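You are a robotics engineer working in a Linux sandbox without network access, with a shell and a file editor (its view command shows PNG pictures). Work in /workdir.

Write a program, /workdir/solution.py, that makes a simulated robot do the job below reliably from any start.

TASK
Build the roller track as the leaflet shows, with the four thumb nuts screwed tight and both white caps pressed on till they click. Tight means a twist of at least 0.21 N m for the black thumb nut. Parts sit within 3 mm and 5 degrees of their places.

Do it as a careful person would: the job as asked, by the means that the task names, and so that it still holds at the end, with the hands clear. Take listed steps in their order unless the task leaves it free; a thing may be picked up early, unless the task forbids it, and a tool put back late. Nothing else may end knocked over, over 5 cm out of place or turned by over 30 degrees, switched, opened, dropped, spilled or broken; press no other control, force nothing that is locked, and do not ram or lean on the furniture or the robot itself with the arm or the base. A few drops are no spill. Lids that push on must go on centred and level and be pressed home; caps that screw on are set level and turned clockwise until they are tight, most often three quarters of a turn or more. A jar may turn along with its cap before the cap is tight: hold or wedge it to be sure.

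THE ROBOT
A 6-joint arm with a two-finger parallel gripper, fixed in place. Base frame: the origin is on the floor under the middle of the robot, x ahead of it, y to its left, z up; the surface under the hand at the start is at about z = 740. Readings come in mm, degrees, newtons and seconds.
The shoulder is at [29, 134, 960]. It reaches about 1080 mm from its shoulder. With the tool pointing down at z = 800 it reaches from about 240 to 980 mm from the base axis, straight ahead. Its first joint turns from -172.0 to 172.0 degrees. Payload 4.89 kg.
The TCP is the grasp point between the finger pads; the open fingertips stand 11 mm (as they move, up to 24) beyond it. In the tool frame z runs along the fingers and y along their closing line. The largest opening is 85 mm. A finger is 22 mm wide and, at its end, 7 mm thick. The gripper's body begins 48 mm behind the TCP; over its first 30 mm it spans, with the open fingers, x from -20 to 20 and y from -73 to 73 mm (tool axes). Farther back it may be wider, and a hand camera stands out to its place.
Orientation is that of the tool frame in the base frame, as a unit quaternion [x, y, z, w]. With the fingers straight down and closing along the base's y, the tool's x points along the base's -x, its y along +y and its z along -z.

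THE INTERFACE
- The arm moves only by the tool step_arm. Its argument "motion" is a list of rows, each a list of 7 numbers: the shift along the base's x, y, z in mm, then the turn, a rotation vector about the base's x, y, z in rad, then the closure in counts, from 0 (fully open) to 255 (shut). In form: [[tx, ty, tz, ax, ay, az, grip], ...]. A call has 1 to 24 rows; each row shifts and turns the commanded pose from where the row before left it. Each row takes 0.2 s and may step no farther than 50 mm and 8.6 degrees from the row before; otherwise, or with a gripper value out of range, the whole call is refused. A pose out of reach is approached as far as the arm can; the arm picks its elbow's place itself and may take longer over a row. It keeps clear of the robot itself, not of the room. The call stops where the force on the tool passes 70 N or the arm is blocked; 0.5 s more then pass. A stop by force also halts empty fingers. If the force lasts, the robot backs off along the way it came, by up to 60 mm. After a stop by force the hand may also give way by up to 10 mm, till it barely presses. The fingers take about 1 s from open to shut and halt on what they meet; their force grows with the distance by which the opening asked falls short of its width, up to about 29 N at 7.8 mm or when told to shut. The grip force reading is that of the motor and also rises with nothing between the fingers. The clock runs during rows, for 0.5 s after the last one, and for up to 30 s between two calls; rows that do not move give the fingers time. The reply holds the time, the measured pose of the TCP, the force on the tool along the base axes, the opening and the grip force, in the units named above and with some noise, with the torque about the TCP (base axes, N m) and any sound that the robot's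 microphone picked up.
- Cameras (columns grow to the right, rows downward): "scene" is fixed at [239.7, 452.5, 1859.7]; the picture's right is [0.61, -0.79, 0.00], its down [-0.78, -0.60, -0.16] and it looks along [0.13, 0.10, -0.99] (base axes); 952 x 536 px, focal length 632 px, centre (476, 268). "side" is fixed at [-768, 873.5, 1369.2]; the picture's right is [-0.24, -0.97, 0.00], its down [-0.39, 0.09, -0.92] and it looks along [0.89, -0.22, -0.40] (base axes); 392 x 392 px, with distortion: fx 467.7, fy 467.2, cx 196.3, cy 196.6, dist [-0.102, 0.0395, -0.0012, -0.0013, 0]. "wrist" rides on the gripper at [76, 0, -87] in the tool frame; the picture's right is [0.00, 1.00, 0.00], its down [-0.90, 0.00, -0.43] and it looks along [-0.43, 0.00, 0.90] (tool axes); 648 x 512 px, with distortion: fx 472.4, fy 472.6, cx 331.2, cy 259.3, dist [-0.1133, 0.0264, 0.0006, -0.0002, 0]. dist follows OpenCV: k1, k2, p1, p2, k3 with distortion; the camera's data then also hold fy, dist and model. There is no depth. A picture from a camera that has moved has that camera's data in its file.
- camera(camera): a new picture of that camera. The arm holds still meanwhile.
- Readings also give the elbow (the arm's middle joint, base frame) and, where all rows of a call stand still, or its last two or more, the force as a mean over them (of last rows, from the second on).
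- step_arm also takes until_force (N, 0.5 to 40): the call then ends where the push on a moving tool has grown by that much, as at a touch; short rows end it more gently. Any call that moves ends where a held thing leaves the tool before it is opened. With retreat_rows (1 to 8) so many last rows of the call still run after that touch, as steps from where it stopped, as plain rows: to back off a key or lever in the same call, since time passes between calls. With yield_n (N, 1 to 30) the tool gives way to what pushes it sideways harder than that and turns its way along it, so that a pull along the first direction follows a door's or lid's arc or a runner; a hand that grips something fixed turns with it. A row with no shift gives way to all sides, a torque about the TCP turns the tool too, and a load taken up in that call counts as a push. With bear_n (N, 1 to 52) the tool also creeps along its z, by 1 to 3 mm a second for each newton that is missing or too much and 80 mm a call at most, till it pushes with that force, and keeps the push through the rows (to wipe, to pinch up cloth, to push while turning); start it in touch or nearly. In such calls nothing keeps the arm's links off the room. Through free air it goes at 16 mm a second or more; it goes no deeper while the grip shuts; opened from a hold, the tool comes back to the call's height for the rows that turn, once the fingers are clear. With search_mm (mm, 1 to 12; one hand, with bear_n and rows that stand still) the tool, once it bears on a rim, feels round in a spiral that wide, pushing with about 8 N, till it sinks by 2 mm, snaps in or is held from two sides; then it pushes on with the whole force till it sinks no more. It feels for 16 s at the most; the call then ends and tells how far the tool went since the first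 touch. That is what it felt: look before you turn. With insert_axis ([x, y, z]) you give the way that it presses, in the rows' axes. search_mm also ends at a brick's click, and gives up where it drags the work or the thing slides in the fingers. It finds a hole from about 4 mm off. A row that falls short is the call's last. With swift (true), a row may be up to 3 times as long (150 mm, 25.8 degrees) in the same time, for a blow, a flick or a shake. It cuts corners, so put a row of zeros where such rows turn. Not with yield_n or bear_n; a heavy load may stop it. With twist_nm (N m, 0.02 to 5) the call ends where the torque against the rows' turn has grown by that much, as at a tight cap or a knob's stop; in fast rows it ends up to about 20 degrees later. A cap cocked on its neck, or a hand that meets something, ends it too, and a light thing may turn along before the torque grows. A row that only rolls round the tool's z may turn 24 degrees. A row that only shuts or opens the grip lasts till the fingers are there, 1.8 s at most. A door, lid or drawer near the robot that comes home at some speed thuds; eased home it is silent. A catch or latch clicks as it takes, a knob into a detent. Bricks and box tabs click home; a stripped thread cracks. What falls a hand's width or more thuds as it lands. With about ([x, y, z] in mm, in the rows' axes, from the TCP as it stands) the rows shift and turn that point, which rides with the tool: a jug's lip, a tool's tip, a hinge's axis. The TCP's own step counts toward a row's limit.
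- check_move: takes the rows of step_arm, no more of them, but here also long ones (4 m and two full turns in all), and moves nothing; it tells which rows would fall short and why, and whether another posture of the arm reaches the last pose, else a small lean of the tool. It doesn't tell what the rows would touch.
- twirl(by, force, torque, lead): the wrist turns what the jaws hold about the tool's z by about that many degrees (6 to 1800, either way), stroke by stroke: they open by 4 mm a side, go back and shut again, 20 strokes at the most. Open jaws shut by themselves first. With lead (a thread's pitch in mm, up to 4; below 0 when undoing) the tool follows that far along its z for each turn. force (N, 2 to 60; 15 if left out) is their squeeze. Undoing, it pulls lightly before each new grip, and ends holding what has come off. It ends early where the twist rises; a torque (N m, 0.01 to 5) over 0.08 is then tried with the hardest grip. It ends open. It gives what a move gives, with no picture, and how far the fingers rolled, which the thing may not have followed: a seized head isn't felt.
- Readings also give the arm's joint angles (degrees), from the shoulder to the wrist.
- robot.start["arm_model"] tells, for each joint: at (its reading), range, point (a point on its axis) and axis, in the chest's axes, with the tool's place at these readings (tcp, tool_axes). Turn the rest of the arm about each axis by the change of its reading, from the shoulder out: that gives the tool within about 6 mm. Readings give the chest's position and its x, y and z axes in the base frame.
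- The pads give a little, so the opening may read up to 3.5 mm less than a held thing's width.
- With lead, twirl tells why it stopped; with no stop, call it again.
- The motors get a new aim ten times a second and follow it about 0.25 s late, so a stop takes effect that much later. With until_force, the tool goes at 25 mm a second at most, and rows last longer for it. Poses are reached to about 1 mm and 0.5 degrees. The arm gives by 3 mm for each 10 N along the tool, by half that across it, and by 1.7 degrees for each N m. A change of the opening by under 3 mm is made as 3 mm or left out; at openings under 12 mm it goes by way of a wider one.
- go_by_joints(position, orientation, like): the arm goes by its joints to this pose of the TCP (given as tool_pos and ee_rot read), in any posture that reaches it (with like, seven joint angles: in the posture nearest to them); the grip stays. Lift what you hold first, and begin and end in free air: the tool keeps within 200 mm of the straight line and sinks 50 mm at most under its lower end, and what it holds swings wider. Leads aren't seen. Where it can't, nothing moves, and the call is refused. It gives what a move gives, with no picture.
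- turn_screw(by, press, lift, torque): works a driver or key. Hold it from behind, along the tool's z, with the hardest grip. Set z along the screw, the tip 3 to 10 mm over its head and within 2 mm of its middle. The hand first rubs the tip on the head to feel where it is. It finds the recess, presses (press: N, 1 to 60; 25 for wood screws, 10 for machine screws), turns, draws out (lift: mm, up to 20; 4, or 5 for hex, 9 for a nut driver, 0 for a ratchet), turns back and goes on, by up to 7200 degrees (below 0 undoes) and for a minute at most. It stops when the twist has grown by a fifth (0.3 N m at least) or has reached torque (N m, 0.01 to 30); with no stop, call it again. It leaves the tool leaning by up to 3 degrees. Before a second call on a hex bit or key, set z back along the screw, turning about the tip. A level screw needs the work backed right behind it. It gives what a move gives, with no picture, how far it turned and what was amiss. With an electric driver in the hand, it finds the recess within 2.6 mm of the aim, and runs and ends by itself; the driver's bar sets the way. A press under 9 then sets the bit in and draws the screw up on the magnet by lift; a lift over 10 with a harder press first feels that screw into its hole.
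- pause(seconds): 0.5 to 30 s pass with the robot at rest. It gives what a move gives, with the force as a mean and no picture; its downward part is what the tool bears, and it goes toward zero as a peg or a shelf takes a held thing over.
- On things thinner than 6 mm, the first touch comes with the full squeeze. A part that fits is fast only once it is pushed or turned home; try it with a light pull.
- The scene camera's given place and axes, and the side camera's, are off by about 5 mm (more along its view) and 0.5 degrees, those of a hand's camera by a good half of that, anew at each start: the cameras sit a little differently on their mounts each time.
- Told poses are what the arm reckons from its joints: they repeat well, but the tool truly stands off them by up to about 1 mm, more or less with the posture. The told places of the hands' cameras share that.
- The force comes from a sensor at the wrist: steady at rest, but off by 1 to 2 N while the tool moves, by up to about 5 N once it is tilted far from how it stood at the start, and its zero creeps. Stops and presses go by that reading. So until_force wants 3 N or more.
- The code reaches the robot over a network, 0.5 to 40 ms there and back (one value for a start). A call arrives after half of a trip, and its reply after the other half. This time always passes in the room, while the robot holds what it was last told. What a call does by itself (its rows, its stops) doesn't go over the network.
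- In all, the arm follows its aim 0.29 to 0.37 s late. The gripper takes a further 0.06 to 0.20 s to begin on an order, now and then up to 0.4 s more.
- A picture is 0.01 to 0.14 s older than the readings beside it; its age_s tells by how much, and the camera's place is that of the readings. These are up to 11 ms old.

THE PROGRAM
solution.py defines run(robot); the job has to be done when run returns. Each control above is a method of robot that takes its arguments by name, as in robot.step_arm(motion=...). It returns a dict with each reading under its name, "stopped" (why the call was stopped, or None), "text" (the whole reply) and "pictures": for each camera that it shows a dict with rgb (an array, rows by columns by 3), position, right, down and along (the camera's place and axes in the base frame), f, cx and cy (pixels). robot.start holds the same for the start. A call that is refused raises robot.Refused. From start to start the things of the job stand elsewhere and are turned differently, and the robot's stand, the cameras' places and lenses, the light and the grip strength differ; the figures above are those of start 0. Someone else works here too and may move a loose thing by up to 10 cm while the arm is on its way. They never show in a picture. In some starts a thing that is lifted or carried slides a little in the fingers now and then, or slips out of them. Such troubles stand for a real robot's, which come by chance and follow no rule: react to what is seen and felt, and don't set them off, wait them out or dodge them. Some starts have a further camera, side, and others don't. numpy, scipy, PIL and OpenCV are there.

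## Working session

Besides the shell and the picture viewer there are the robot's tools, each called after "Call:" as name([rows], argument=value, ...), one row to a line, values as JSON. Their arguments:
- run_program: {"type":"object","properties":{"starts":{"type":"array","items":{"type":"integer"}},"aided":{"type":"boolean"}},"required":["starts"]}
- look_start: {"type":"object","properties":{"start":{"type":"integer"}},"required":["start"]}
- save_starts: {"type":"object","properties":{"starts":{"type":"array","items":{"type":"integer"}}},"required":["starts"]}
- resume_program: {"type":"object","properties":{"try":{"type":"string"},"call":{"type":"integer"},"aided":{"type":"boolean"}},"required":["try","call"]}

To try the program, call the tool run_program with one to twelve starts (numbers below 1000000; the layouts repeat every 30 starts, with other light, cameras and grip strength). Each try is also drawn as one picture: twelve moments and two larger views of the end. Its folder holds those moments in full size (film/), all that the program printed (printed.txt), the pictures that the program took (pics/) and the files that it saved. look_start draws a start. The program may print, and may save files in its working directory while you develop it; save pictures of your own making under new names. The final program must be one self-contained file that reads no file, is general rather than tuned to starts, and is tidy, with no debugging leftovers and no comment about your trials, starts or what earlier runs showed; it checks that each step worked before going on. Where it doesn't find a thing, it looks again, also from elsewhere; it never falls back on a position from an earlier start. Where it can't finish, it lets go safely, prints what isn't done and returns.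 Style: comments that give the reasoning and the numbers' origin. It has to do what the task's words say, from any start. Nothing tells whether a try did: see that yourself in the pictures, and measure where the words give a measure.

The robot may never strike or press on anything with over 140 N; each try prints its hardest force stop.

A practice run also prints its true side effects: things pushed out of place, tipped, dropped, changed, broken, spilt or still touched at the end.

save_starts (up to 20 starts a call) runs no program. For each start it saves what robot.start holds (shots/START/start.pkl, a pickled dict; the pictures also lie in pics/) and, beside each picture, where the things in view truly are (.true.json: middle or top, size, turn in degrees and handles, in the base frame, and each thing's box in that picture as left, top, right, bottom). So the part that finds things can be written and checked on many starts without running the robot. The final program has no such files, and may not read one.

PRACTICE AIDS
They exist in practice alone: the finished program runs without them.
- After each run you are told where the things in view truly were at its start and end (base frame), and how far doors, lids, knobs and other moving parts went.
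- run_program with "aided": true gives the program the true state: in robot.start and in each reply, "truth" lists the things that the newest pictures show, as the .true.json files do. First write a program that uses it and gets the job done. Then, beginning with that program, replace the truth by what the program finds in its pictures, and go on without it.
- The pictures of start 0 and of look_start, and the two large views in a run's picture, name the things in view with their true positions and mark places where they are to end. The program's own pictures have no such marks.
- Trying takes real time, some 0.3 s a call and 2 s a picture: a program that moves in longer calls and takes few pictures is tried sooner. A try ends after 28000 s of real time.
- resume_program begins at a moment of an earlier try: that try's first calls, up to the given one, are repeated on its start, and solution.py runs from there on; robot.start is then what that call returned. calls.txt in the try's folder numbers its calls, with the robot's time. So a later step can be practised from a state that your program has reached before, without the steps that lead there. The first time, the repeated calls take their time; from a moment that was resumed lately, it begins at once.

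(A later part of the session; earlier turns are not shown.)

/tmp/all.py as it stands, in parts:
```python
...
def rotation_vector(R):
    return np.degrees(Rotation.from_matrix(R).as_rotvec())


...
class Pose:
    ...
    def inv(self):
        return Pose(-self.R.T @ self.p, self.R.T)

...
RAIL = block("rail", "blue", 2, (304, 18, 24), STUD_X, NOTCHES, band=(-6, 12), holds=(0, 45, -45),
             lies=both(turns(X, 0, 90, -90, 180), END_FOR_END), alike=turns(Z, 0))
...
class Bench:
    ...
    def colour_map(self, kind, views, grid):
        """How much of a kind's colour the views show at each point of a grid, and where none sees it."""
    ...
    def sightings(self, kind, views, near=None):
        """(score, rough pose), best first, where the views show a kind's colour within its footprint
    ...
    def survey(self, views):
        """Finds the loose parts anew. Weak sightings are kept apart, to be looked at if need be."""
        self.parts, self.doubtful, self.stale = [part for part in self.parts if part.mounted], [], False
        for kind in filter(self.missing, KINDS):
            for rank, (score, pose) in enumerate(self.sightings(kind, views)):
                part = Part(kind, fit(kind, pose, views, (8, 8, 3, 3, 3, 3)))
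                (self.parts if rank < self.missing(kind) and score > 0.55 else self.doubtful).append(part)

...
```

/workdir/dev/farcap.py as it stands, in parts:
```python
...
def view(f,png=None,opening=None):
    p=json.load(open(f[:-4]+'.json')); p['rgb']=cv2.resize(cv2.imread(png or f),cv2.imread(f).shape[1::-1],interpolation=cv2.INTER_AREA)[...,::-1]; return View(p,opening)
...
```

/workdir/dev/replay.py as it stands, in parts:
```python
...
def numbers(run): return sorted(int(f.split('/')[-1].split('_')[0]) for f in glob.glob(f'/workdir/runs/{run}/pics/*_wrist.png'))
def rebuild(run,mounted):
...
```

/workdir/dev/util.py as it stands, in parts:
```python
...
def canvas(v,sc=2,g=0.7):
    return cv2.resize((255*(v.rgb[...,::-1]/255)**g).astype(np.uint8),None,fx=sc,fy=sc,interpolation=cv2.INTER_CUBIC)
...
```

Call:
run_program(starts=[271,276,279,273,291,275,277,281,287,290,294,295])

```text
start 271: the program ran to its end; ended at 1976 s after 845 calls; force stops 0; side effects: none; picture: runs/048_start271/film.png
truly, at the start (base frame, mm): notched rail middle [448.0, 759.0, 764.0], turned -135.0 degrees; guide bar middle [373.0, 840.0, 760.0], turned 45.0 degrees; notched rail middle [443.0, 836.0, 764.0], turned -139.0 degrees; guide bar middle [254.0, 906.0, 756.0], turned -117.0 degrees; track roller middle [722.0, 291.0, 766.0], turned 45.0 degrees; track roller middle [761.0, 330.0, 766.0], turned 45.0 degrees; track roller middle [800.0, 368.0, 766.0], turned 45.0 degrees; track roller middle [839.0, 407.0, 766.0], turned 45.0 degrees; track roller middle [878.0, 446.0, 766.0], turned 45.0 degrees; track roller middle [916.0, 485.0, 766.0], turned 45.0 degrees; end stop middle [617.0, 462.0, 775.0], turned 45.0 degrees; black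 thumb nut middle [354.0, 599.0, 753.0], turned -76.0 degrees; black thumb nut middle [463.0, 623.0, 760.0], turned 96.0 degrees; black thumb nut middle [459.0, 528.0, 760.0], turned 13.0 degrees; black thumb nut middle [531.0, 487.0, 760.0], turned 120.0 degrees; pin cap middle [619.0, 389.0, 760.0], turned 32.0 degrees
truly, at the end (base frame, mm): notched rail middle [703.0, 702.0, 778.0], turned -45.0 degrees; guide bar middle [703.0, 702.0, 798.0], turned -45.0 degrees; notched rail middle [582.0, 581.0, 778.0], turned 135.0 degrees; guide bar middle [583.0, 582.0, 798.0], turned 135.0 degrees; track roller middle [563.0, 721.0, 782.0], turned 135.0 degrees; track roller middle [594.0, 688.0, 782.0], turned 135.0 degrees; track roller middle [626.0, 657.0, 782.0], turned 135.0 degrees; track roller middle [659.0, 626.0, 782.0], turned 135.0 degrees; track roller middle [690.0, 594.0, 782.0], turned 135.0 degrees; track roller middle [722.0, 562.0, 782.0], turned 135.0 degrees; end stop middle [741.0, 543.0, 789.0], turned 135.0 degrees; black thumb nut middle [603.0, 801.0, 814.0], turned -51.0 degrees; black thumb nut middle [801.0, 603.0, 814.0], turned 113.0 degrees; black thumb nut middle [483.0, 681.0, 814.0], turned 142.0 degrees; black thumb nut middle [681.0, 483.0, 814.0], turned -114.0 degrees; pin cap middle [761.0, 563.0, 821.0], turned 33.0 degrees
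The roller track is built.

start 276: the program ran to its end; ended at 1877 s after 844 calls; force stops 0; side effects: none; picture: runs/048_start276/film.png
truly, at the start (base frame, mm): notched rail middle [412.0, 794.0, 764.0], turned -135.0 degrees; guide bar middle [332.0, 861.0, 760.0], turned -140.0 degrees; notched rail middle [373.0, 833.0, 764.0], turned 45.0 degrees; guide bar middle [278.0, 983.0, 748.0], turned 45.0 degrees; track roller middle [687.0, 326.0, 766.0], turned 45.0 degrees; track roller middle [726.0, 365.0, 766.0], turned 45.0 degrees; track roller middle [764.0, 404.0, 766.0], turned 45.0 degrees; track roller middle [803.0, 443.0, 766.0], turned 45.0 degrees; track roller middle [842.0, 482.0, 766.0], turned 45.0 degrees; track roller middle [881.0, 520.0, 766.0], turned 45.0 degrees; end stop middle [582.0, 497.0, 775.0], turned 45.0 degrees; black thumb nut middle [433.0, 585.0, 760.0], turned -114.0 degrees; black thumb nut middle [487.0, 483.0, 760.0], turned -151.0 degrees; black thumb nut middle [556.0, 451.0, 760.0], turned -37.0 degrees; black thumb nut middle [349.0, 653.0, 760.0], turned 166.0 degrees; pin cap middle [433.0, 663.0, 760.0], turned 158.0 degrees
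truly, at the end (base frame, mm): notched rail middle [668.0, 738.0, 778.0], turned -45.0 degrees; guide bar middle [667.0, 738.0, 798.0], turned 135.0 degrees; notched rail middle [547.0, 618.0, 778.0], turned 135.0 degrees; guide bar middle [547.0, 617.0, 798.0], turned -45.0 degrees; track roller middle [528.0, 758.0, 782.0], turned 135.0 degrees; track roller middle [560.0, 726.0, 782.0], turned 135.0 degrees; track roller middle [592.0, 695.0, 782.0], turned 135.0 degrees; track roller middle [624.0, 663.0, 782.0], turned 135.0 degrees; track roller middle [655.0, 630.0, 782.0], turned 135.0 degrees; track roller middle [687.0, 599.0, 782.0], turned 135.0 degrees; end stop middle [707.0, 579.0, 789.0], turned 135.0 degrees; black thumb nut middle [766.0, 638.0, 814.0], turned -87.0 degrees; black thumb nut middle [448.0, 717.0, 814.0], turned -1.0 degrees; black thumb nut middle [646.0, 518.0, 814.0], turned 90.0 degrees; black thumb nut middle [568.0, 837.0, 814.0], turned -173.0 degrees; pin cap middle [686.0, 558.0, 821.0], turned 143.0 degrees
The roller track is built.

start 279: the program ran to its end; ended at 2158 s after 953 calls; force stops 0; side effects: none; picture: runs/048_start279/film.png
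truly, at the start (base frame, mm): notched rail middle [483.0, 723.0, 764.0], turned -135.0 degrees; guide bar middle [342.0, 874.0, 760.0], turned -135.0 degrees; notched rail middle [444.0, 762.0, 764.0], turned 45.0 degrees; guide bar middle [442.0, 852.0, 760.0], turned 39.0 degrees; track roller middle [757.0, 255.0, 766.0], turned 45.0 degrees; track roller middle [796.0, 294.0, 766.0], turned 45.0 degrees; track roller middle [835.0, 333.0, 766.0], turned 45.0 degrees; track roller middle [874.0, 372.0, 766.0], turned 45.0 degrees; track roller middle [913.0, 411.0, 766.0], turned 45.0 degrees; track roller middle [952.0, 450.0, 766.0], turned 45.0 degrees; end stop middle [653.0, 426.0, 775.0], turned 45.0 degrees; black thumb nut middle [482.0, 587.0, 760.0], turned 87.0 degrees; black thumb nut middle [494.0, 453.0, 755.0], turned 137.0 degrees; black thumb nut middle [518.0, 434.0, 753.0], turned 138.0 degrees; black thumb nut middle [565.0, 513.0, 760.0], turned -1.0 degrees; pin cap middle [586.0, 436.0, 760.0], turned 50.0 degrees
truly, at the end (base frame, mm): notched rail middle [738.0, 667.0, 778.0], turned -45.0 degrees; guide bar middle [737.0, 667.0, 798.0], turned 135.0 degrees; notched rail middle [617.0, 547.0, 778.0], turned 135.0 degrees; guide bar middle [617.0, 547.0, 798.0], turned -45.0 degrees; track roller middle [599.0, 687.0, 782.0], turned 135.0 degrees; track roller middle [631.0, 655.0, 782.0], turned 135.0 degrees; track roller middle [662.0, 623.0, 782.0], turned 135.0 degrees; track roller middle [693.0, 591.0, 782.0], turned 135.0 degrees; track roller middle [726.0, 560.0, 782.0], turned 135.0 degrees; track roller middle [757.0, 527.0, 782.0], turned 135.0 degrees; end stop middle [777.0, 508.0, 789.0], turned 135.0 degrees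; black thumb nut middle [716.0, 447.0, 814.0], turned -163.0 degrees; black thumb nut middle [837.0, 568.0, 814.0], turned -157.0 degrees; black thumb nut middle [639.0, 766.0, 814.0], turned -179.0 degrees; black thumb nut middle [518.0, 646.0, 814.0], turned 145.0 degrees; pin cap middle [757.0, 488.0, 821.0], turned 53.0 degrees
near rail: the rail is no longer where it was
The roller track is built.

start 273: the program ran to its end; ended at 1903 s after 816 calls; force stops 0; side effects: none; picture: runs/048_start273/film.png
truly, at the start (base frame, mm): notched rail middle [377.0, 688.0, 764.0], turned -135.0 degrees; guide bar middle [235.0, 895.0, 749.0], turned -143.0 degrees; notched rail middle [338.0, 727.0, 764.0], turned 45.0 degrees; guide bar middle [244.0, 774.0, 760.0], turned 41.0 degrees; track roller middle [651.0, 220.0, 766.0], turned 45.0 degrees; track roller middle [690.0, 259.0, 766.0], turned 45.0 degrees; track roller middle [729.0, 298.0, 766.0], turned 45.0 degrees; track roller middle [768.0, 337.0, 766.0], turned 45.0 degrees; track roller middle [807.0, 375.0, 766.0], turned 45.0 degrees; track roller middle [846.0, 414.0, 766.0], turned 45.0 degrees; end stop middle [585.0, 325.0, 775.0], turned 119.0 degrees; black thumb nut middle [361.0, 467.0, 760.0], turned -169.0 degrees; black thumb nut middle [326.0, 549.0, 760.0], turned -24.0 degrees; black thumb nut middle [499.0, 307.0, 755.0], turned 135.0 degrees; black thumb nut middle [426.0, 452.0, 760.0], turned 32.0 degrees; pin cap middle [435.0, 397.0, 760.0], turned 93.0 degrees
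truly, at the end (base frame, mm): notched rail middle [633.0, 632.0, 778.0], turned -45.0 degrees; guide bar middle [511.0, 511.0, 798.0], turned 135.0 degrees; notched rail middle [512.0, 511.0, 778.0], turned 135.0 degrees; guide bar middle [632.0, 630.0, 798.0], turned -45.0 degrees; track roller middle [494.0, 651.0, 782.0], turned 135.0 degrees; track roller middle [525.0, 620.0, 782.0], turned 135.0 degrees; track roller middle [557.0, 588.0, 782.0], turned 135.0 degrees; track roller middle [589.0, 556.0, 782.0], turned 135.0 degrees; track roller middle [621.0, 524.0, 782.0], turned 135.0 degrees; track roller middle [652.0, 492.0, 782.0], turned 135.0 degrees; end stop middle [672.0, 473.0, 789.0], turned 135.0 degrees; black thumb nut middle [413.0, 610.0, 814.0], turned -38.0 degrees; black thumb nut middle [731.0, 532.0, 814.0], turned 85.0 degrees; black thumb nut middle [533.0, 730.0, 814.0], turned -106.0 degrees; black thumb nut middle [611.0, 412.0, 814.0], turned 156.0 degrees; pin cap middle [691.0, 492.0, 821.0], turned 98.0 degrees
near guide bar: the part has slipped out of the fingers
The roller track is built.

start 291: the program ran to its end; ended at 1876 s after 832 calls; force stops 0; side effects: none; picture: runs/048_start291/film.png
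truly, at the start (base frame, mm): notched rail middle [306.0, 759.0, 764.0], turned -135.0 degrees; guide bar middle [232.0, 840.0, 760.0], turned 45.0 degrees; notched rail middle [267.0, 798.0, 764.0], turned 45.0 degrees; guide bar middle [161.0, 962.0, 757.0], turned 89.0 degrees; track roller middle [581.0, 291.0, 766.0], turned 45.0 degrees; track roller middle [619.0, 330.0, 766.0], turned 45.0 degrees; track roller middle [658.0, 368.0, 766.0], turned 45.0 degrees; track roller middle [697.0, 407.0, 766.0], turned 45.0 degrees; track roller middle [736.0, 446.0, 766.0], turned 45.0 degrees; track roller middle [775.0, 485.0, 766.0], turned 45.0 degrees; end stop middle [340.0, 585.0, 775.0], turned 72.0 degrees; black thumb nut middle [264.0, 645.0, 760.0], turned 39.0 degrees; black thumb nut middle [252.0, 554.0, 755.0], turned 137.0 degrees; black thumb nut middle [351.0, 486.0, 760.0], turned 26.0 degrees; black thumb nut middle [416.0, 508.0, 760.0], turned -134.0 degrees; pin cap middle [466.0, 408.0, 760.0], turned -105.0 degrees
truly, at the end (base frame, mm): notched rail middle [562.0, 702.0, 778.0], turned -45.0 degrees; guide bar middle [562.0, 702.0, 798.0], turned 135.0 degrees; notched rail middle [441.0, 581.0, 778.0], turned 135.0 degrees; guide bar middle [441.0, 582.0, 798.0], turned 135.0 degrees; track roller middle [421.0, 721.0, 782.0], turned 135.0 degrees; track roller middle [454.0, 690.0, 782.0], turned 135.0 degrees; track roller middle [485.0, 658.0, 782.0], turned 135.0 degrees; track roller middle [518.0, 627.0, 782.0], turned 135.0 degrees; track roller middle [549.0, 595.0, 782.0], turned 135.0 degrees; track roller middle [581.0, 563.0, 782.0], turned 135.0 degrees; end stop middle [600.0, 543.0, 789.0], turned 135.0 degrees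; black thumb nut middle [660.0, 603.0, 814.0], turned 155.0 degrees; black thumb nut middle [462.0, 801.0, 814.0], turned -146.0 degrees; black thumb nut middle [342.0, 681.0, 814.0], turned 165.0 degrees; black thumb nut middle [540.0, 483.0, 814.0], turned -21.0 degrees; pin cap middle [620.0, 563.0, 821.0], turned -101.0 degrees
roller 2: the part has slipped out of the fingers
thumb nut 3: the part has slipped out of the fingers
The roller track is built.

start 275: the program ran to its end; ended at 2103 s after 944 calls; force stops 0; side effects: none; picture: runs/048_start275/film.png
truly, at the start (base frame, mm): notched rail middle [342.0, 794.0, 764.0], turned -135.0 degrees; guide bar middle [267.0, 875.0, 760.0], turned 45.0 degrees; notched rail middle [303.0, 833.0, 764.0], turned 45.0 degrees; guide bar middle [189.0, 952.0, 759.0], turned 67.0 degrees; track roller middle [616.0, 326.0, 766.0], turned 45.0 degrees; track roller middle [655.0, 365.0, 766.0], turned 45.0 degrees; track roller middle [694.0, 404.0, 766.0], turned 45.0 degrees; track roller middle [733.0, 443.0, 766.0], turned 45.0 degrees; track roller middle [771.0, 482.0, 766.0], turned 45.0 degrees; track roller middle [810.0, 520.0, 766.0], turned 45.0 degrees; end stop middle [532.0, 463.0, 775.0], turned -140.0 degrees; black thumb nut middle [331.0, 684.0, 760.0], turned -45.0 degrees; black thumb nut middle [336.0, 616.0, 760.0], turned -45.0 degrees; black thumb nut middle [280.0, 629.0, 760.0], turned -121.0 degrees; black thumb nut middle [423.0, 513.0, 760.0], turned -164.0 degrees; pin cap middle [520.0, 392.0, 760.0], turned 97.0 degrees
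truly, at the end (base frame, mm): notched rail middle [597.0, 737.0, 778.0], turned -45.0 degrees; guide bar middle [596.0, 737.0, 798.0], turned 135.0 degrees; notched rail middle [477.0, 616.0, 778.0], turned 135.0 degrees; guide bar middle [477.0, 616.0, 798.0], turned 135.0 degrees; track roller middle [458.0, 756.0, 782.0], turned 135.0 degrees; track roller middle [489.0, 723.0, 782.0], turned 135.0 degrees; track roller middle [522.0, 692.0, 782.0], turned 135.0 degrees; track roller middle [554.0, 661.0, 782.0], turned 135.0 degrees; track roller middle [585.0, 628.0, 782.0], turned 135.0 degrees; track roller middle [617.0, 597.0, 782.0], turned 135.0 degrees; end stop middle [636.0, 577.0, 789.0], turned -45.0 degrees; black thumb nut middle [498.0, 836.0, 814.0], turned -8.0 degrees; black thumb nut middle [696.0, 638.0, 814.0], turned 59.0 degrees; black thumb nut middle [576.0, 518.0, 814.0], turned -6.0 degrees; black thumb nut middle [378.0, 716.0, 814.0], turned -26.0 degrees; pin cap middle [656.0, 598.0, 821.0], turned 90.0 degrees
near rail: the rail is no longer where it was
roller 1: the part has slipped out of the fingers
roller 6: the part has slipped out of the fingers
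far cap: the part has slipped out of the fingers
The roller track is built.

start 277: the program ran to its end; ended at 1814 s after 897 calls; force stops 0; side effects: none; picture: runs/048_start277/film.png
truly, at the start (base frame, mm): notched rail middle [377.0, 759.0, 764.0], turned -135.0 degrees; guide bar middle [303.0, 840.0, 760.0], turned 45.0 degrees; notched rail middle [338.0, 798.0, 764.0], turned 45.0 degrees; guide bar middle [315.0, 900.0, 760.0], turned 46.0 degrees; track roller middle [651.0, 291.0, 766.0], turned 45.0 degrees; track roller middle [690.0, 330.0, 766.0], turned 45.0 degrees; track roller middle [729.0, 368.0, 766.0], turned 45.0 degrees; track roller middle [768.0, 407.0, 766.0], turned 45.0 degrees; track roller middle [807.0, 446.0, 766.0], turned 45.0 degrees; track roller middle [846.0, 485.0, 766.0], turned 45.0 degrees; end stop middle [547.0, 462.0, 775.0], turned 45.0 degrees; black thumb nut middle [358.0, 610.0, 760.0], turned 97.0 degrees; black thumb nut middle [389.0, 540.0, 760.0], turned -115.0 degrees; black thumb nut middle [309.0, 574.0, 754.0], turned 116.0 degrees; black thumb nut middle [448.0, 570.0, 760.0], turned 148.0 degrees; pin cap middle [436.0, 511.0, 760.0], turned -38.0 degrees
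truly, at the end (base frame, mm): notched rail middle [632.0, 703.0, 778.0], turned -45.0 degrees; guide bar middle [631.0, 703.0, 798.0], turned -45.0 degrees; notched rail middle [511.0, 583.0, 778.0], turned 135.0 degrees; guide bar middle [512.0, 582.0, 798.0], turned -45.0 degrees; track roller middle [492.0, 723.0, 782.0], turned 135.0 degrees; track roller middle [524.0, 692.0, 782.0], turned 135.0 degrees; track roller middle [556.0, 660.0, 782.0], turned 135.0 degrees; track roller middle [588.0, 628.0, 782.0], turned 135.0 degrees; track roller middle [620.0, 596.0, 782.0], turned 135.0 degrees; track roller middle [651.0, 564.0, 782.0], turned 135.0 degrees; end stop middle [546.0, 462.0, 775.0], turned 45.0 degrees; black thumb nut middle [610.0, 483.0, 814.0], turned -154.0 degrees; black thumb nut middle [412.0, 681.0, 814.0], turned 20.0 degrees; black thumb nut middle [308.0, 574.0, 753.0], turned 114.0 degrees; black thumb nut middle [730.0, 604.0, 814.0], turned -109.0 degrees; pin cap middle [435.0, 511.0, 760.0], turned -38.0 degrees
thumb nut 3: the nut has not caught its thread
thumb nut 3: the nut is stuck above the guide bar
thumb nut 3: the nut is stuck above the guide bar
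thumb nut 3: the nut is stuck above the guide bar
thumb nut 3: the nut is stuck above the guide bar
thumb nut 3: the nut is stuck above the guide bar
thumb nut 3: the nut is stuck above the guide bar
thumb nut 3: the nut is stuck above the guide bar
thumb nut 3: the nut is stuck above the guide bar
thumb nut 3: the nut is stuck above the guide bar
thumb nut 3: the nut is stuck above the guide bar
thumb nut 3: the nut is stuck above the guide bar
Stopped, as the thumb nut 3 could not be fitted. Not done: thumb nut 3, thumb nut 4, end stop, far cap, near cap.

start 281: the program ran to its end; ended at 1829 s after 788 calls; force stops 0; side effects: none; picture: runs/048_start281/film.png
truly, at the start (base frame, mm): notched rail middle [377.0, 759.0, 764.0], turned -135.0 degrees; guide bar middle [303.0, 840.0, 760.0], turned 45.0 degrees; notched rail middle [338.0, 798.0, 764.0], turned 45.0 degrees; guide bar middle [285.0, 962.0, 760.0], turned 22.0 degrees; track roller middle [651.0, 291.0, 766.0], turned 45.0 degrees; track roller middle [690.0, 330.0, 766.0], turned 45.0 degrees; track roller middle [729.0, 368.0, 766.0], turned 45.0 degrees; track roller middle [768.0, 407.0, 766.0], turned 45.0 degrees; track roller middle [807.0, 446.0, 766.0], turned 45.0 degrees; track roller middle [846.0, 485.0, 766.0], turned 45.0 degrees; end stop middle [518.0, 395.0, 775.0], turned 124.0 degrees; black thumb nut middle [425.0, 479.0, 760.0], turned -112.0 degrees; black thumb nut middle [405.0, 562.0, 760.0], turned 74.0 degrees; black thumb nut middle [288.0, 594.0, 754.0], turned 180.0 degrees; black thumb nut middle [580.0, 387.0, 760.0], turned 134.0 degrees; pin cap middle [504.0, 438.0, 760.0], turned -131.0 degrees
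truly, at the end (base frame, mm): notched rail middle [632.0, 703.0, 778.0], turned -45.0 degrees; guide bar middle [632.0, 702.0, 798.0], turned -45.0 degrees; notched rail middle [512.0, 581.0, 778.0], turned 135.0 degrees; guide bar middle [512.0, 582.0, 798.0], turned -45.0 degrees; track roller middle [492.0, 722.0, 782.0], turned 135.0 degrees; track roller middle [524.0, 690.0, 782.0], turned 135.0 degrees; track roller middle [555.0, 658.0, 782.0], turned 135.0 degrees; track roller middle [586.0, 625.0, 782.0], turned 136.0 degrees; track roller middle [621.0, 595.0, 782.0], turned 135.0 degrees; track roller middle [652.0, 563.0, 782.0], turned 135.0 degrees; end stop middle [670.0, 543.0, 789.0], turned 135.0 degrees; black thumb nut middle [412.0, 681.0, 814.0], turned 24.0 degrees; black thumb nut middle [731.0, 603.0, 814.0], turned -170.0 degrees; black thumb nut middle [533.0, 801.0, 814.0], turned -111.0 degrees; black thumb nut middle [610.0, 483.0, 814.0], turned -64.0 degrees; pin cap middle [651.0, 523.0, 821.0], turned -129.0 degrees
The roller track is built.

start 287: the program ran to its end; ended at 2021 s after 888 calls; force stops 0; side effects: none; picture: runs/048_start287/film.png
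truly, at the start (base frame, mm): notched rail middle [377.0, 759.0, 764.0], turned -135.0 degrees; guide bar middle [303.0, 840.0, 760.0], turned 45.0 degrees; notched rail middle [338.0, 798.0, 764.0], turned 45.0 degrees; guide bar middle [190.0, 932.0, 756.0], turned -96.0 degrees; track roller middle [651.0, 291.0, 766.0], turned 45.0 degrees; track roller middle [690.0, 330.0, 766.0], turned 45.0 degrees; track roller middle [729.0, 368.0, 766.0], turned 45.0 degrees; track roller middle [768.0, 407.0, 766.0], turned 45.0 degrees; track roller middle [807.0, 446.0, 766.0], turned 45.0 degrees; track roller middle [846.0, 485.0, 766.0], turned 45.0 degrees; end stop middle [438.0, 590.0, 775.0], turned 40.0 degrees; black thumb nut middle [366.0, 649.0, 760.0], turned -45.0 degrees; black thumb nut middle [538.0, 405.0, 760.0], turned 135.0 degrees; black thumb nut middle [402.0, 530.0, 760.0], turned -64.0 degrees; black thumb nut middle [317.0, 614.0, 760.0], turned 110.0 degrees; pin cap middle [450.0, 487.0, 760.0], turned 99.0 degrees
truly, at the end (base frame, mm): notched rail middle [632.0, 702.0, 778.0], turned -45.0 degrees; guide bar middle [631.0, 702.0, 798.0], turned -45.0 degrees; notched rail middle [511.0, 582.0, 778.0], turned 135.0 degrees; guide bar middle [511.0, 582.0, 798.0], turned 135.0 degrees; track roller middle [492.0, 723.0, 782.0], turned 135.0 degrees; track roller middle [524.0, 690.0, 782.0], turned 135.0 degrees; track roller middle [556.0, 659.0, 782.0], turned 135.0 degrees; track roller middle [588.0, 627.0, 782.0], turned 135.0 degrees; track roller middle [620.0, 595.0, 782.0], turned 135.0 degrees; track roller middle [652.0, 563.0, 782.0], turned 135.0 degrees; end stop middle [670.0, 542.0, 789.0], turned -45.0 degrees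; black thumb nut middle [533.0, 801.0, 814.0], turned -4.0 degrees; black thumb nut middle [412.0, 681.0, 814.0], turned -66.0 degrees; black thumb nut middle [610.0, 483.0, 814.0], turned 53.0 degrees; black thumb nut middle [731.0, 603.0, 814.0], turned -159.0 degrees; pin cap middle [690.0, 563.0, 821.0], turned 85.0 degrees
near rail: the part has slipped out of the fingers
thumb nut 1: the part has slipped out of the fingers
thumb nut 4: the part has slipped out of the fingers
The roller track is built.

start 290: the program ran to its end; ended at 1806 s after 806 calls; force stops 0; side effects: none; picture: runs/048_start290/film.png
truly, at the start (base frame, mm): notched rail middle [412.0, 723.0, 764.0], turned -135.0 degrees; guide bar middle [338.0, 805.0, 760.0], turned 45.0 degrees; notched rail middle [373.0, 762.0, 764.0], turned 45.0 degrees; guide bar middle [247.0, 849.0, 760.0], turned 44.0 degrees; track roller middle [687.0, 255.0, 766.0], turned 45.0 degrees; track roller middle [726.0, 294.0, 766.0], turned 45.0 degrees; track roller middle [764.0, 333.0, 766.0], turned 45.0 degrees; track roller middle [803.0, 372.0, 766.0], turned 45.0 degrees; track roller middle [842.0, 411.0, 766.0], turned 45.0 degrees; track roller middle [881.0, 450.0, 766.0], turned 45.0 degrees; end stop middle [582.0, 426.0, 775.0], turned 45.0 degrees; black thumb nut middle [416.0, 522.0, 760.0], turned -22.0 degrees; black thumb nut middle [366.0, 561.0, 760.0], turned -119.0 degrees; black thumb nut middle [475.0, 540.0, 760.0], turned -45.0 degrees; black thumb nut middle [689.0, 421.0, 760.0], turned 134.0 degrees; pin cap middle [548.0, 356.0, 760.0], turned 117.0 degrees
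truly, at the end (base frame, mm): notched rail middle [667.0, 667.0, 778.0], turned -45.0 degrees; guide bar middle [668.0, 666.0, 798.0], turned -45.0 degrees; notched rail middle [547.0, 546.0, 778.0], turned 135.0 degrees; guide bar middle [547.0, 547.0, 798.0], turned -45.0 degrees; track roller middle [528.0, 686.0, 782.0], turned 135.0 degrees; track roller middle [560.0, 654.0, 782.0], turned 135.0 degrees; track roller middle [592.0, 623.0, 782.0], turned 135.0 degrees; track roller middle [624.0, 591.0, 782.0], turned 136.0 degrees; track roller middle [656.0, 559.0, 782.0], turned 135.0 degrees; track roller middle [687.0, 527.0, 782.0], turned 135.0 degrees; end stop middle [707.0, 507.0, 789.0], turned 135.0 degrees; black thumb nut middle [448.0, 645.0, 814.0], turned 105.0 degrees; black thumb nut middle [646.0, 447.0, 814.0], turned -10.0 degrees; black thumb nut middle [766.0, 568.0, 814.0], turned 71.0 degrees; black thumb nut middle [568.0, 766.0, 814.0], turned 130.0 degrees; pin cap middle [726.0, 527.0, 821.0], turned 129.0 degrees
The roller track is built.

start 294: the program ran to its end; ended at 1283 s after 472 calls; force stops 0; side effects: none; picture: runs/048_start294/film.png
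truly, at the start (base frame, mm): notched rail middle [412.0, 723.0, 764.0], turned -135.0 degrees; guide bar middle [400.0, 852.0, 760.0], turned 43.0 degrees; notched rail middle [373.0, 762.0, 764.0], turned 45.0 degrees; guide bar middle [305.0, 942.0, 757.0], turned -118.0 degrees; track roller middle [687.0, 255.0, 766.0], turned 45.0 degrees; track roller middle [726.0, 294.0, 766.0], turned 45.0 degrees; track roller middle [764.0, 333.0, 766.0], turned 45.0 degrees; track roller middle [803.0, 372.0, 766.0], turned 45.0 degrees; track roller middle [842.0, 411.0, 766.0], turned 45.0 degrees; track roller middle [881.0, 450.0, 766.0], turned 45.0 degrees; end stop middle [582.0, 426.0, 775.0], turned 45.0 degrees; black thumb nut middle [508.0, 508.0, 760.0], turned -43.0 degrees; black thumb nut middle [374.0, 568.0, 760.0], turned -159.0 degrees; black thumb nut middle [457.0, 425.0, 753.0], turned 127.0 degrees; black thumb nut middle [515.0, 438.0, 760.0], turned -45.0 degrees; pin cap middle [607.0, 339.0, 760.0], turned -154.0 degrees
truly, at the end (base frame, mm): notched rail middle [362.0, 719.0, 764.0], turned -135.0 degrees; guide bar middle [400.0, 852.0, 760.0], turned 43.0 degrees; notched rail middle [373.0, 762.0, 764.0], turned 45.0 degrees; guide bar middle [305.0, 942.0, 757.0], turned -118.0 degrees; track roller middle [687.0, 255.0, 766.0], turned 45.0 degrees; track roller middle [726.0, 294.0, 766.0], turned 45.0 degrees; track roller middle [764.0, 333.0, 766.0], turned 45.0 degrees; track roller middle [803.0, 372.0, 766.0], turned 45.0 degrees; track roller middle [842.0, 411.0, 766.0], turned 45.0 degrees; track roller middle [881.0, 450.0, 766.0], turned 45.0 degrees; end stop middle [582.0, 426.0, 775.0], turned 45.0 degrees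; black thumb nut middle [508.0, 508.0, 760.0], turned -43.0 degrees; black thumb nut middle [374.0, 568.0, 760.0], turned -159.0 degrees; black thumb nut middle [457.0, 425.0, 753.0], turned 126.0 degrees; black thumb nut middle [515.0, 438.0, 760.0], turned -45.0 degrees; pin cap middle [607.0, 339.0, 760.0], turned -154.0 degrees
far rail: the rail is no longer where it was
far rail: the fingers did not get round the rail
far rail: the fingers did not get round the rail
far rail: the fingers did not get round the rail
far rail: the fingers did not get round the rail
far rail: the fingers did not get round the rail
far rail: the fingers did not get round the rail
far rail: the fingers did not get round the rail
far rail: the fingers did not get round the rail
far rail: the fingers did not get round the rail
far rail: the fingers did not get round the rail
far rail: the fingers did not get round the rail
Stopped, as the far rail could not be fitted. Not done: far rail, near rail, roller 1, roller 2, roller 3, roller 4, roller 5, roller 6, far guide bar, near guide bar, thumb nut 1, thumb nut 2, thumb nut 3, thumb nut 4, end stop, far cap, near cap.

start 295: the program ran to its end; ended at 2113 s after 933 calls; force stops 0; side effects: none; picture: runs/048_start295/film.png
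truly, at the start (base frame, mm): notched rail middle [377.0, 759.0, 764.0], turned -135.0 degrees; guide bar middle [303.0, 840.0, 760.0], turned 45.0 degrees; notched rail middle [338.0, 798.0, 764.0], turned 45.0 degrees; guide bar middle [271.0, 968.0, 757.0], turned 35.0 degrees; track roller middle [651.0, 291.0, 766.0], turned 45.0 degrees; track roller middle [690.0, 330.0, 766.0], turned 45.0 degrees; track roller middle [729.0, 368.0, 766.0], turned 45.0 degrees; track roller middle [768.0, 407.0, 766.0], turned 45.0 degrees; track roller middle [807.0, 446.0, 766.0], turned 45.0 degrees; track roller middle [846.0, 485.0, 766.0], turned 45.0 degrees; end stop middle [547.0, 462.0, 775.0], turned 45.0 degrees; black thumb nut middle [420.0, 460.0, 750.0], turned 94.0 degrees; black thumb nut middle [375.0, 557.0, 760.0], turned -69.0 degrees; black thumb nut middle [461.0, 420.0, 751.0], turned 9.0 degrees; black thumb nut middle [286.0, 597.0, 754.0], turned 161.0 degrees; pin cap middle [629.0, 445.0, 760.0], turned 75.0 degrees
truly, at the end (base frame, mm): notched rail middle [632.0, 702.0, 778.0], turned -45.0 degrees; guide bar middle [632.0, 702.0, 798.0], turned -45.0 degrees; notched rail middle [512.0, 582.0, 778.0], turned 135.0 degrees; guide bar middle [512.0, 582.0, 798.0], turned -45.0 degrees; track roller middle [493.0, 722.0, 782.0], turned 135.0 degrees; track roller middle [525.0, 690.0, 782.0], turned 135.0 degrees; track roller middle [556.0, 659.0, 782.0], turned 135.0 degrees; track roller middle [589.0, 627.0, 782.0], turned 135.0 degrees; track roller middle [620.0, 595.0, 782.0], turned 135.0 degrees; track roller middle [652.0, 563.0, 782.0], turned 135.0 degrees; end stop middle [670.0, 542.0, 789.0], turned 135.0 degrees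; black thumb nut middle [533.0, 801.0, 814.0], turned 133.0 degrees; black thumb nut middle [413.0, 681.0, 814.0], turned 67.0 degrees; black thumb nut middle [610.0, 483.0, 814.0], turned 116.0 degrees; black thumb nut middle [731.0, 603.0, 814.0], turned -66.0 degrees; pin cap middle [651.0, 523.0, 821.0], turned 143.0 degrees
thumb nut 3: the thumb nut is no longer where it was
The roller track is built.
```

View /workdir/runs/048_start294/film.png

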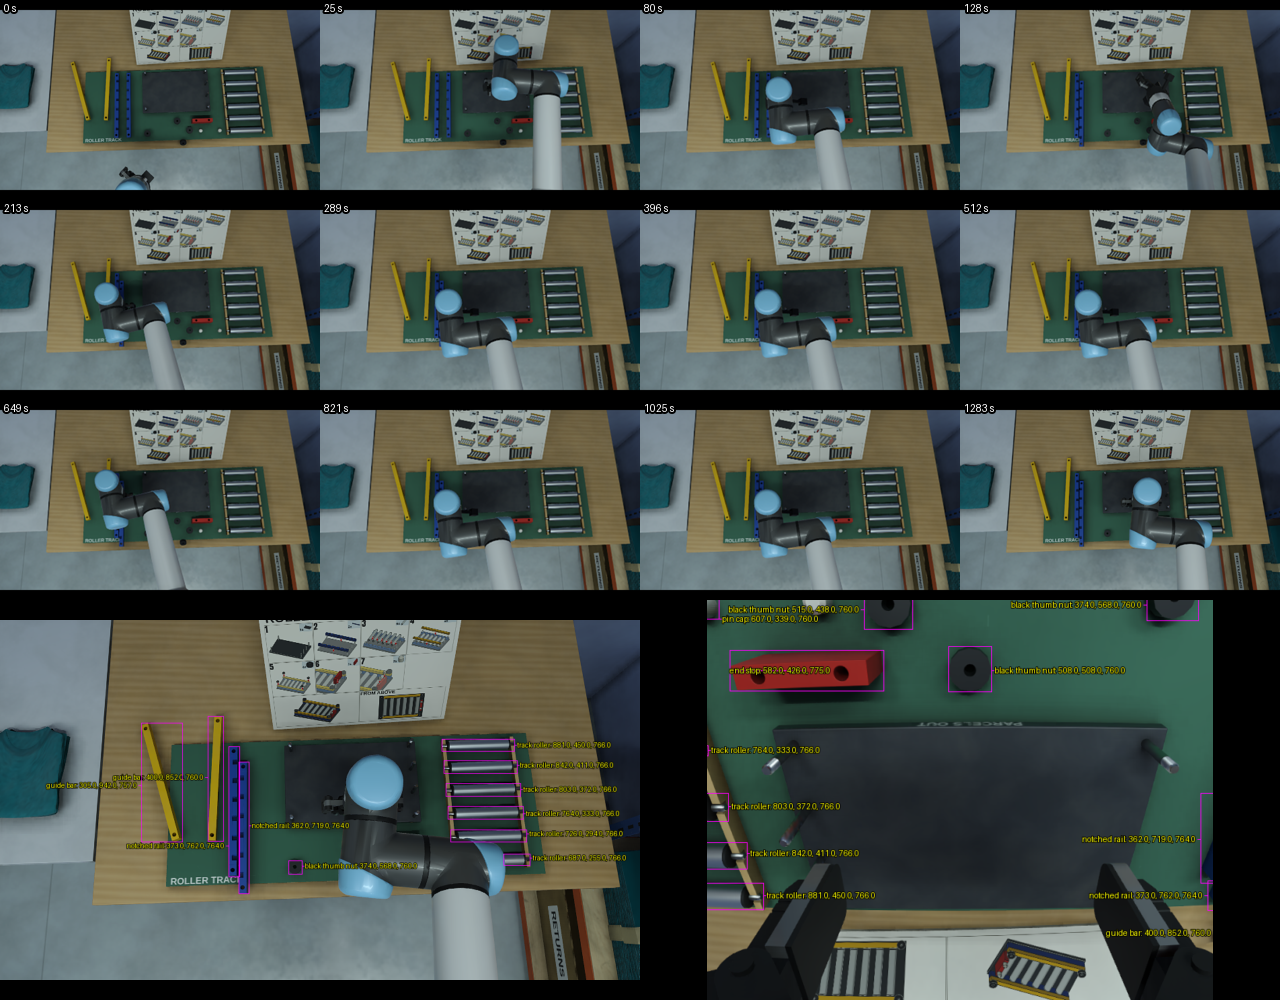

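```bash
cd /workdir && cat dev/replay.py; head -c 600 runs/048_start294/calls.txt; echo; sed -n 40,130p runs/048_start294/calls.txt | cut -c1-200; ls runs/048_start294/pics | head -80 | tr '\n' ' '
```

```text
"""Rebuilds a Job from the pictures of a finished try, for offline checks."""
import sys; sys.path.insert(0,'/workdir/dev')
from util import *
class Fake:
    Refused=Exception
    def __init__(s,start): s.start=start
def picture(run,n,cam='wrist'):
    f=f'/workdir/runs/{run}/pics/{n:03d}_{cam}'; p=json.load(open(f+'.json')); p['rgb']=cv2.imread(f+'.png')[...,::-1]; return p
def numbers(run): return sorted(int(f.split('/')[-1].split('_')[0]) for f in glob.glob(f'/workdir/runs/{run}/pics/*_wrist.png'))
def rebuild(run,mounted):
    s=int(run.split('start')[1]); job=Job(Fake(pickle.load(open(f'/workdir/shots/{s%30}/start.pkl','rb'))))
    sc=int(sorted(glob.glob(f'/workdir/runs/{run}/pics/*_scene.png'))[0].split('/')[-1].split('_')[0])
    table=find_mat(View(picture(run,sc,'scene'))); ns=[n for n in numbers(run) if n>sc][:11]
    views=[View(picture(run,n),85.2) for n in ns]
    plate,job.mount,miss=calibrate(table,views,5); job.table=job.plate=plate; job.first=views
    for name,kind,where in job.steps()[:mounted]:
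        part=Part(kind,plate@where); part.mounted=True; job.parts.append(part)
    job.view=lambda n,opening=85.2: View(picture(run,n),opening,job.mount)
    return job
1 5.9 s step_arm
2 5.9 s camera
3 8.0 s step_arm
4 8.0 s camera
5 10.0 s step_arm
6 10.1 s camera
7 12.1 s step_arm
8 12.2 s camera
9 14.2 s step_arm
10 14.2 s camera
11 16.3 s step_arm
12 16.3 s camera
13 20.0 s step_arm
14 20.0 s camera
15 22.8 s step_arm
16 22.9 s camera
17 25.3 s step_arm
18 25.3 s camera
19 28.0 s step_arm
20 28.0 s camera
21 30.7 s step_arm
22 30.7 s camera
23 34.4 s step_arm
24 38.0 s step_arm
25 40.7 s step_arm
26 41.7 s step_arm
27 43.7 s step_arm
28 46.0 s step_arm
29 47.8 s step_arm
30 47.8 s camera
31 80.2 s step_arm
32 80.2 s camera
33 82.3 s step_arm
34 82.3 s ca
40 114.5 s step_arm
41 116.1 s step_arm
42 118.7 s step_arm
43 118.8 s camera
44 120.9 s step_arm
45 120.9 s camera
46 122.8 s step_arm
47 122.8 s camera
48 128.3 s step_arm
49 129.5 s step_arm
50 129.5 s camera
51 141.3 s step_arm
52 142.5 s step_arm
53 142.5 s camera
54 144.6 s step_arm
55 144.6 s camera
56 146.6 s step_arm
57 146.7 s camera
58 148.7 s step_arm
59 148.7 s camera
60 150.8 s step_arm
61 150.8 s camera
62 152.9 s step_arm
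63 152.9 s camera
64 176.9 s step_arm
65 177.0 s camera
66 179.0 s step_arm
67 179.0 s camera
68 184.5 s step_arm
69 185.3 s step_arm
70 185.3 s camera
71 213.5 s step_arm
72 213.5 s camera
73 215.5 s step_arm
74 217.5 s step_arm
75 218.7 s step_arm
76 220.3 s step_arm
77 221.3 s step_arm
78 223.5 s step_arm
79 224.5 s step_arm
80 226.2 s step_arm
81 229.0 s step_arm
82 229.0 s camera
83 231.2 s step_arm
84 231.2 s camera
85 233.1 s step_arm
86 233.1 s camera
87 238.6 s step_arm
88 239.8 s step_arm
89 239.8 s camera
90 252.0 s step_arm
91 253.2 s step_arm
92 253.2 s camera
93 255.3 s step_arm
94 255.3 s camera
95 257.4 s step_arm
96 257.4 s camera
97 259.4 s step_arm
98 259.5 s camera
99 261.5 s step_arm
100 261.5 s camera
101 263.6 s step_arm
102 263.6 s camera
103 288.8 s step_arm
104 288.8 s camera
105 290.8 s step_arm
106 290.9 s camera
107 296.3 s step_arm
108 297.2 s step_arm
109 297.2 s camera
110 318.7 s step_arm
111 318.7 s camera
112 320.7 s step_arm
113 322.7 s step_arm
114 324.0 s step_arm
115 325.6 s step_arm
116 326.6 s step_arm
117 328.8 s step_arm
118 329.8 s step_arm
119 331.6 s step_arm
120 334.4 s step_arm
121 334.5 s camera
122 336.6 s step_arm
123 336.7 s camera
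124 338.5 s step_arm
125 338.5 s camera
126 344.0 s step_arm
127 345.2 s step_arm
128 345.2 s camera
129 356.4 s step_arm
130 357.6 s step_arm
000_scene.json 000_scene.png 000_side.json 000_side.png 000_wrist.json 000_wrist.png 003_wrist.json 003_wrist.png 005_wrist.json 005_wrist.png 007_wrist.json 007_wrist.png 010_wrist.json 010_wrist.png 012_wrist.json 012_wrist.png 014_wrist.json 014_wrist.png 017_wrist.json 017_wrist.png 019_wrist.json 019_wrist.png 022_wrist.json 022_wrist.png 024_wrist.json 024_wrist.png 027_wrist.json 027_wrist.png 037_wrist.json 037_wrist.png 040_wrist.json 040_wrist.png 042_wrist.json 042_wrist.png 046_wrist.json 046_wrist.png 049_wrist.json 049_wrist.png 053_wrist.json 053_wrist.png 056_wrist.json 056_wrist.png 058_wrist.json 058_wrist.png 062_wrist.json 062_wrist.png 066_wrist.json 066_wrist.png 068_wrist.json 068_wrist.png 070_wrist.json 070_wrist.png 073_wrist.json 073_wrist.png 075_wrist.json 075_wrist.png 077_wrist.json 077_wrist.png 080_wrist.json 080_wrist.png 082_wrist.json 082_wrist.png 085_wrist.json 085_wrist.png 088_wrist.json 088_wrist.png 099_wrist.json 099_wrist.png 101_wrist.json 101_wrist.png 103_wrist.json 103_wrist.png 107_wrist.json 107_wrist.png 111_wrist.json 111_wrist.png 113_wrist.json 113_wrist.png 115_wrist.json 115_wrist.png 
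```

```bash
cd /workdir && cat > /tmp/r294.py <<'EOF'
import sys; sys.path.insert(0,'/workdir/dev')
from replay import *
run='048_start294'; job=rebuild(run,0); ns=numbers(run); print(ns[:45])
L=lambda p:(job.table.inv()@p)
for n in ns[12:36]:
    v=job.view(n); print(n, L(v.tool).p)
EOF
python /tmp/r294.py
```

```text
[0, 3, 5, 7, 10, 12, 14, 17, 19, 22, 24, 27, 37, 40, 42, 46, 49, 53, 56, 58, 62, 66, 68, 70, 73, 75, 77, 80, 82, 85, 88, 99, 101, 103, 107, 111, 113, 115, 117, 119, 121, 124, 126, 129, 132]
37 [   0.37 -105.57  190.17]
40 [-152.47 -106.95  143.26]
42 [-214.77   -2.2   158.18]
46 [-294.1   -96.84  134.74]
49 [-220.14  -54.94   60.6 ]
53 [   0.94 -106.41  190.48]
56 [ 48.56  17.91 156.89]
58 [-48.17  35.76 163.9 ]
62 [ 50.45   4.86 142.64]
66 [ 298.15 -164.42  291.96]
68 [ 155.02 -170.99  291.07]
70 [   5.56 -171.4   290.74]
73 [-145.44 -169.19  290.75]
75 [-290.19 -162.57  290.85]
77 [-416.7  -172.98  285.12]
80 [-185.11 -144.91  143.46]
82 [-247.08  -41.23  159.8 ]
85 [-326.28 -135.9   135.46]
88 [-252.86  -94.39   60.7 ]
99 [   0.91 -106.34  189.88]
101 [ 49.15  18.   156.65]
103 [-47.78  36.04 164.58]
107 [ 48.78   4.02 143.13]
111 [ 298.2  -167.33  292.27]
```

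```bash
cd /workdir && grep -n "" runs/048_start277/calls.txt | tail -5; ls runs/048_start277; ls runs/048_start277/pics | tail -120 | grep png | tr '\n' ' '
```

```text
893:893 1806.4 s step_arm
894:894 1807.4 s step_arm
895:895 1809.2 s step_arm
896:896 1814.4 s step_arm
897:897 1814.4 s camera
calls.txt
film
film.png
pics
printed.txt
solution.py
294_wrist.png 296_wrist.png 299_wrist.png 301_wrist.png 303_wrist.png 305_wrist.png 314_wrist.png 323_wrist.png 325_wrist.png 327_wrist.png 329_wrist.png 333_wrist.png 335_wrist.png 343_wrist.png 355_wrist.png 357_wrist.png 359_wrist.png 361_wrist.png 363_wrist.png 365_wrist.png 368_wrist.png 370_wrist.png 372_wrist.png 374_wrist.png 383_wrist.png 453_wrist.png 455_wrist.png 457_wrist.png 459_wrist.png 461_wrist.png 463_wrist.png 465_wrist.png 467_wrist.png 476_wrist.png 547_wrist.png 549_wrist.png 551_wrist.png 553_wrist.png 555_wrist.png 557_wrist.png 559_wrist.png 561_wrist.png 571_wrist.png 597_wrist.png 599_wrist.png 601_wrist.png 603_wrist.png 666_wrist.png 699_wrist.png 732_wrist.png 766_wrist.png 790_wrist.png 825_wrist.png 827_wrist.png 829_wrist.png 854_wrist.png 879_wrist.png 904_wrist.png 930_wrist.png 955_wrist.png 
```

```bash
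cd /workdir && cat > /tmp/r294.py <<'EOF'
import sys; sys.path.insert(0,'/workdir/dev')
from replay import *
run='048_start294'; job=rebuild(run,0)
L=lambda p:(job.table.inv()@p)
ov=[job.view(n) for n in (66,68,70,73,75,77)]; cl=[job.view(n) for n in (80,82,85)]
for name,vs,near in (('overview',ov,None),('close',cl,job.table([-270,-100,0]))):
    print(name)
    for sc,p in job.sightings(RAIL,vs,near): print(round(sc,2),L(p).p,rotation_vector(L(p).R))
job.survey(ov)
for p in job.parts+job.doubtful: print('?' if p in job.doubtful else ' ',p.kind.name,L(p.pose).p,rotation_vector(L(p.pose).R))
grid=job.table(np.dstack([*np.meshgrid(np.arange(-420,-140,1.),np.arange(-300,140,1.)),np.full((440,280),-2.)]))
ims=[cv2.cvtColor((255*job.colour_map(RAIL,vs,grid)[0]).astype(np.uint8),cv2.COLOR_GRAY2BGR)[::-1] for vs in (ov,cl)]
ims=[cv2.resize(i,(326,512)) for i in ims]
cv2.imwrite('/tmp/o.png',np.hstack(ims+[canvas(cl[1],1)[::-1,::-1]]))
EOF
python /tmp/r294.py
```

```text
overview
0.55 [-252.  -90.   -2.] [ 0.  0. 90.]
0.55 [-276.  -50.   -2.] [ 0.  0. 90.]
close
0.51 [-280.  -54.   -2.] [ 0.  0. 90.]
0.42 [-248.  -94.   -2.] [ 0.  0. 90.]
  rail [-252.78  -94.31   -1.33] [ 0.66  0.48 89.9 ]
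  guide bar [-450.6    23.95   -9.7 ] [ -5.14  -1.53 107.35]
  guide bar [-320.15   26.65   -4.98] [ 1.71  1.48 88.14]
  end stop [ 109.8  -145.58    9.86] [ 0.32 -0.58 -0.16]
  roller [ 304.9  -192.41   -0.29] [0.   0.48 0.03]
  roller [304.96 -82.13  -0.38] [0.   0.26 0.04]
  roller [305.13  87.25  -0.38] [-0.   -0.46 -0.26]
  roller [304.95 -27.08   0.18] [-0.    0.06  0.04]
  roller [ 304.9  -137.18   -0.27] [ 0.    0.44 -0.03]
  roller [305.03  28.66  -0.48] [-0.01 -0.38 -0.26]
  thumb nut [-137.05 -192.37   -5.5 ] [-0.72 -3.21 -0.04]
  thumb nut [  53.84 -184.52   -5.98] [-0.44  0.24 -0.16]
  thumb nut [  -0.18 -140.41   -5.42] [-2.25  1.77  0.26]
  thumb nut [  22.13 -238.38  -15.37] [0.74 0.22 0.  ]
  cap [ 189.72 -189.58   -4.69] [ 0.67 -0.82 -0.05]
  cap [ 103.89 -187.65   -4.99] [ 0.04 -0.97  0.02]
? rail [-275.04  -55.46   -1.22] [ 0.27  0.2  89.98]
? guide bar [-324.88 -118.76   -5.36] [ 1.97  1.64 88.14]
? guide bar [-412.27  -97.24   -2.59] [ -7.48  -4.26 107.39]
? roller [-609.62 -204.34  -18.69] [-0.91  0.97 90.81]
? roller [-339.49 -212.31  -13.7 ] [-0.03  1.11 -0.08]
? roller [-614.22   -7.52  -17.14] [-0.75  0.89 90.48]
? cap [-409.75 -214.38   -7.2 ] [ 1.08 -0.36  0.03]
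? cap [-343.   -214.46   -5.24] [ 1.82 -0.94 -0.1 ]
? cap [-310.45 -214.08   -7.47] [ 1.3  -0.87 -0.01]
? cap [-391.77 -213.62   -6.12] [ 0.85  0.33 -0.27]
```

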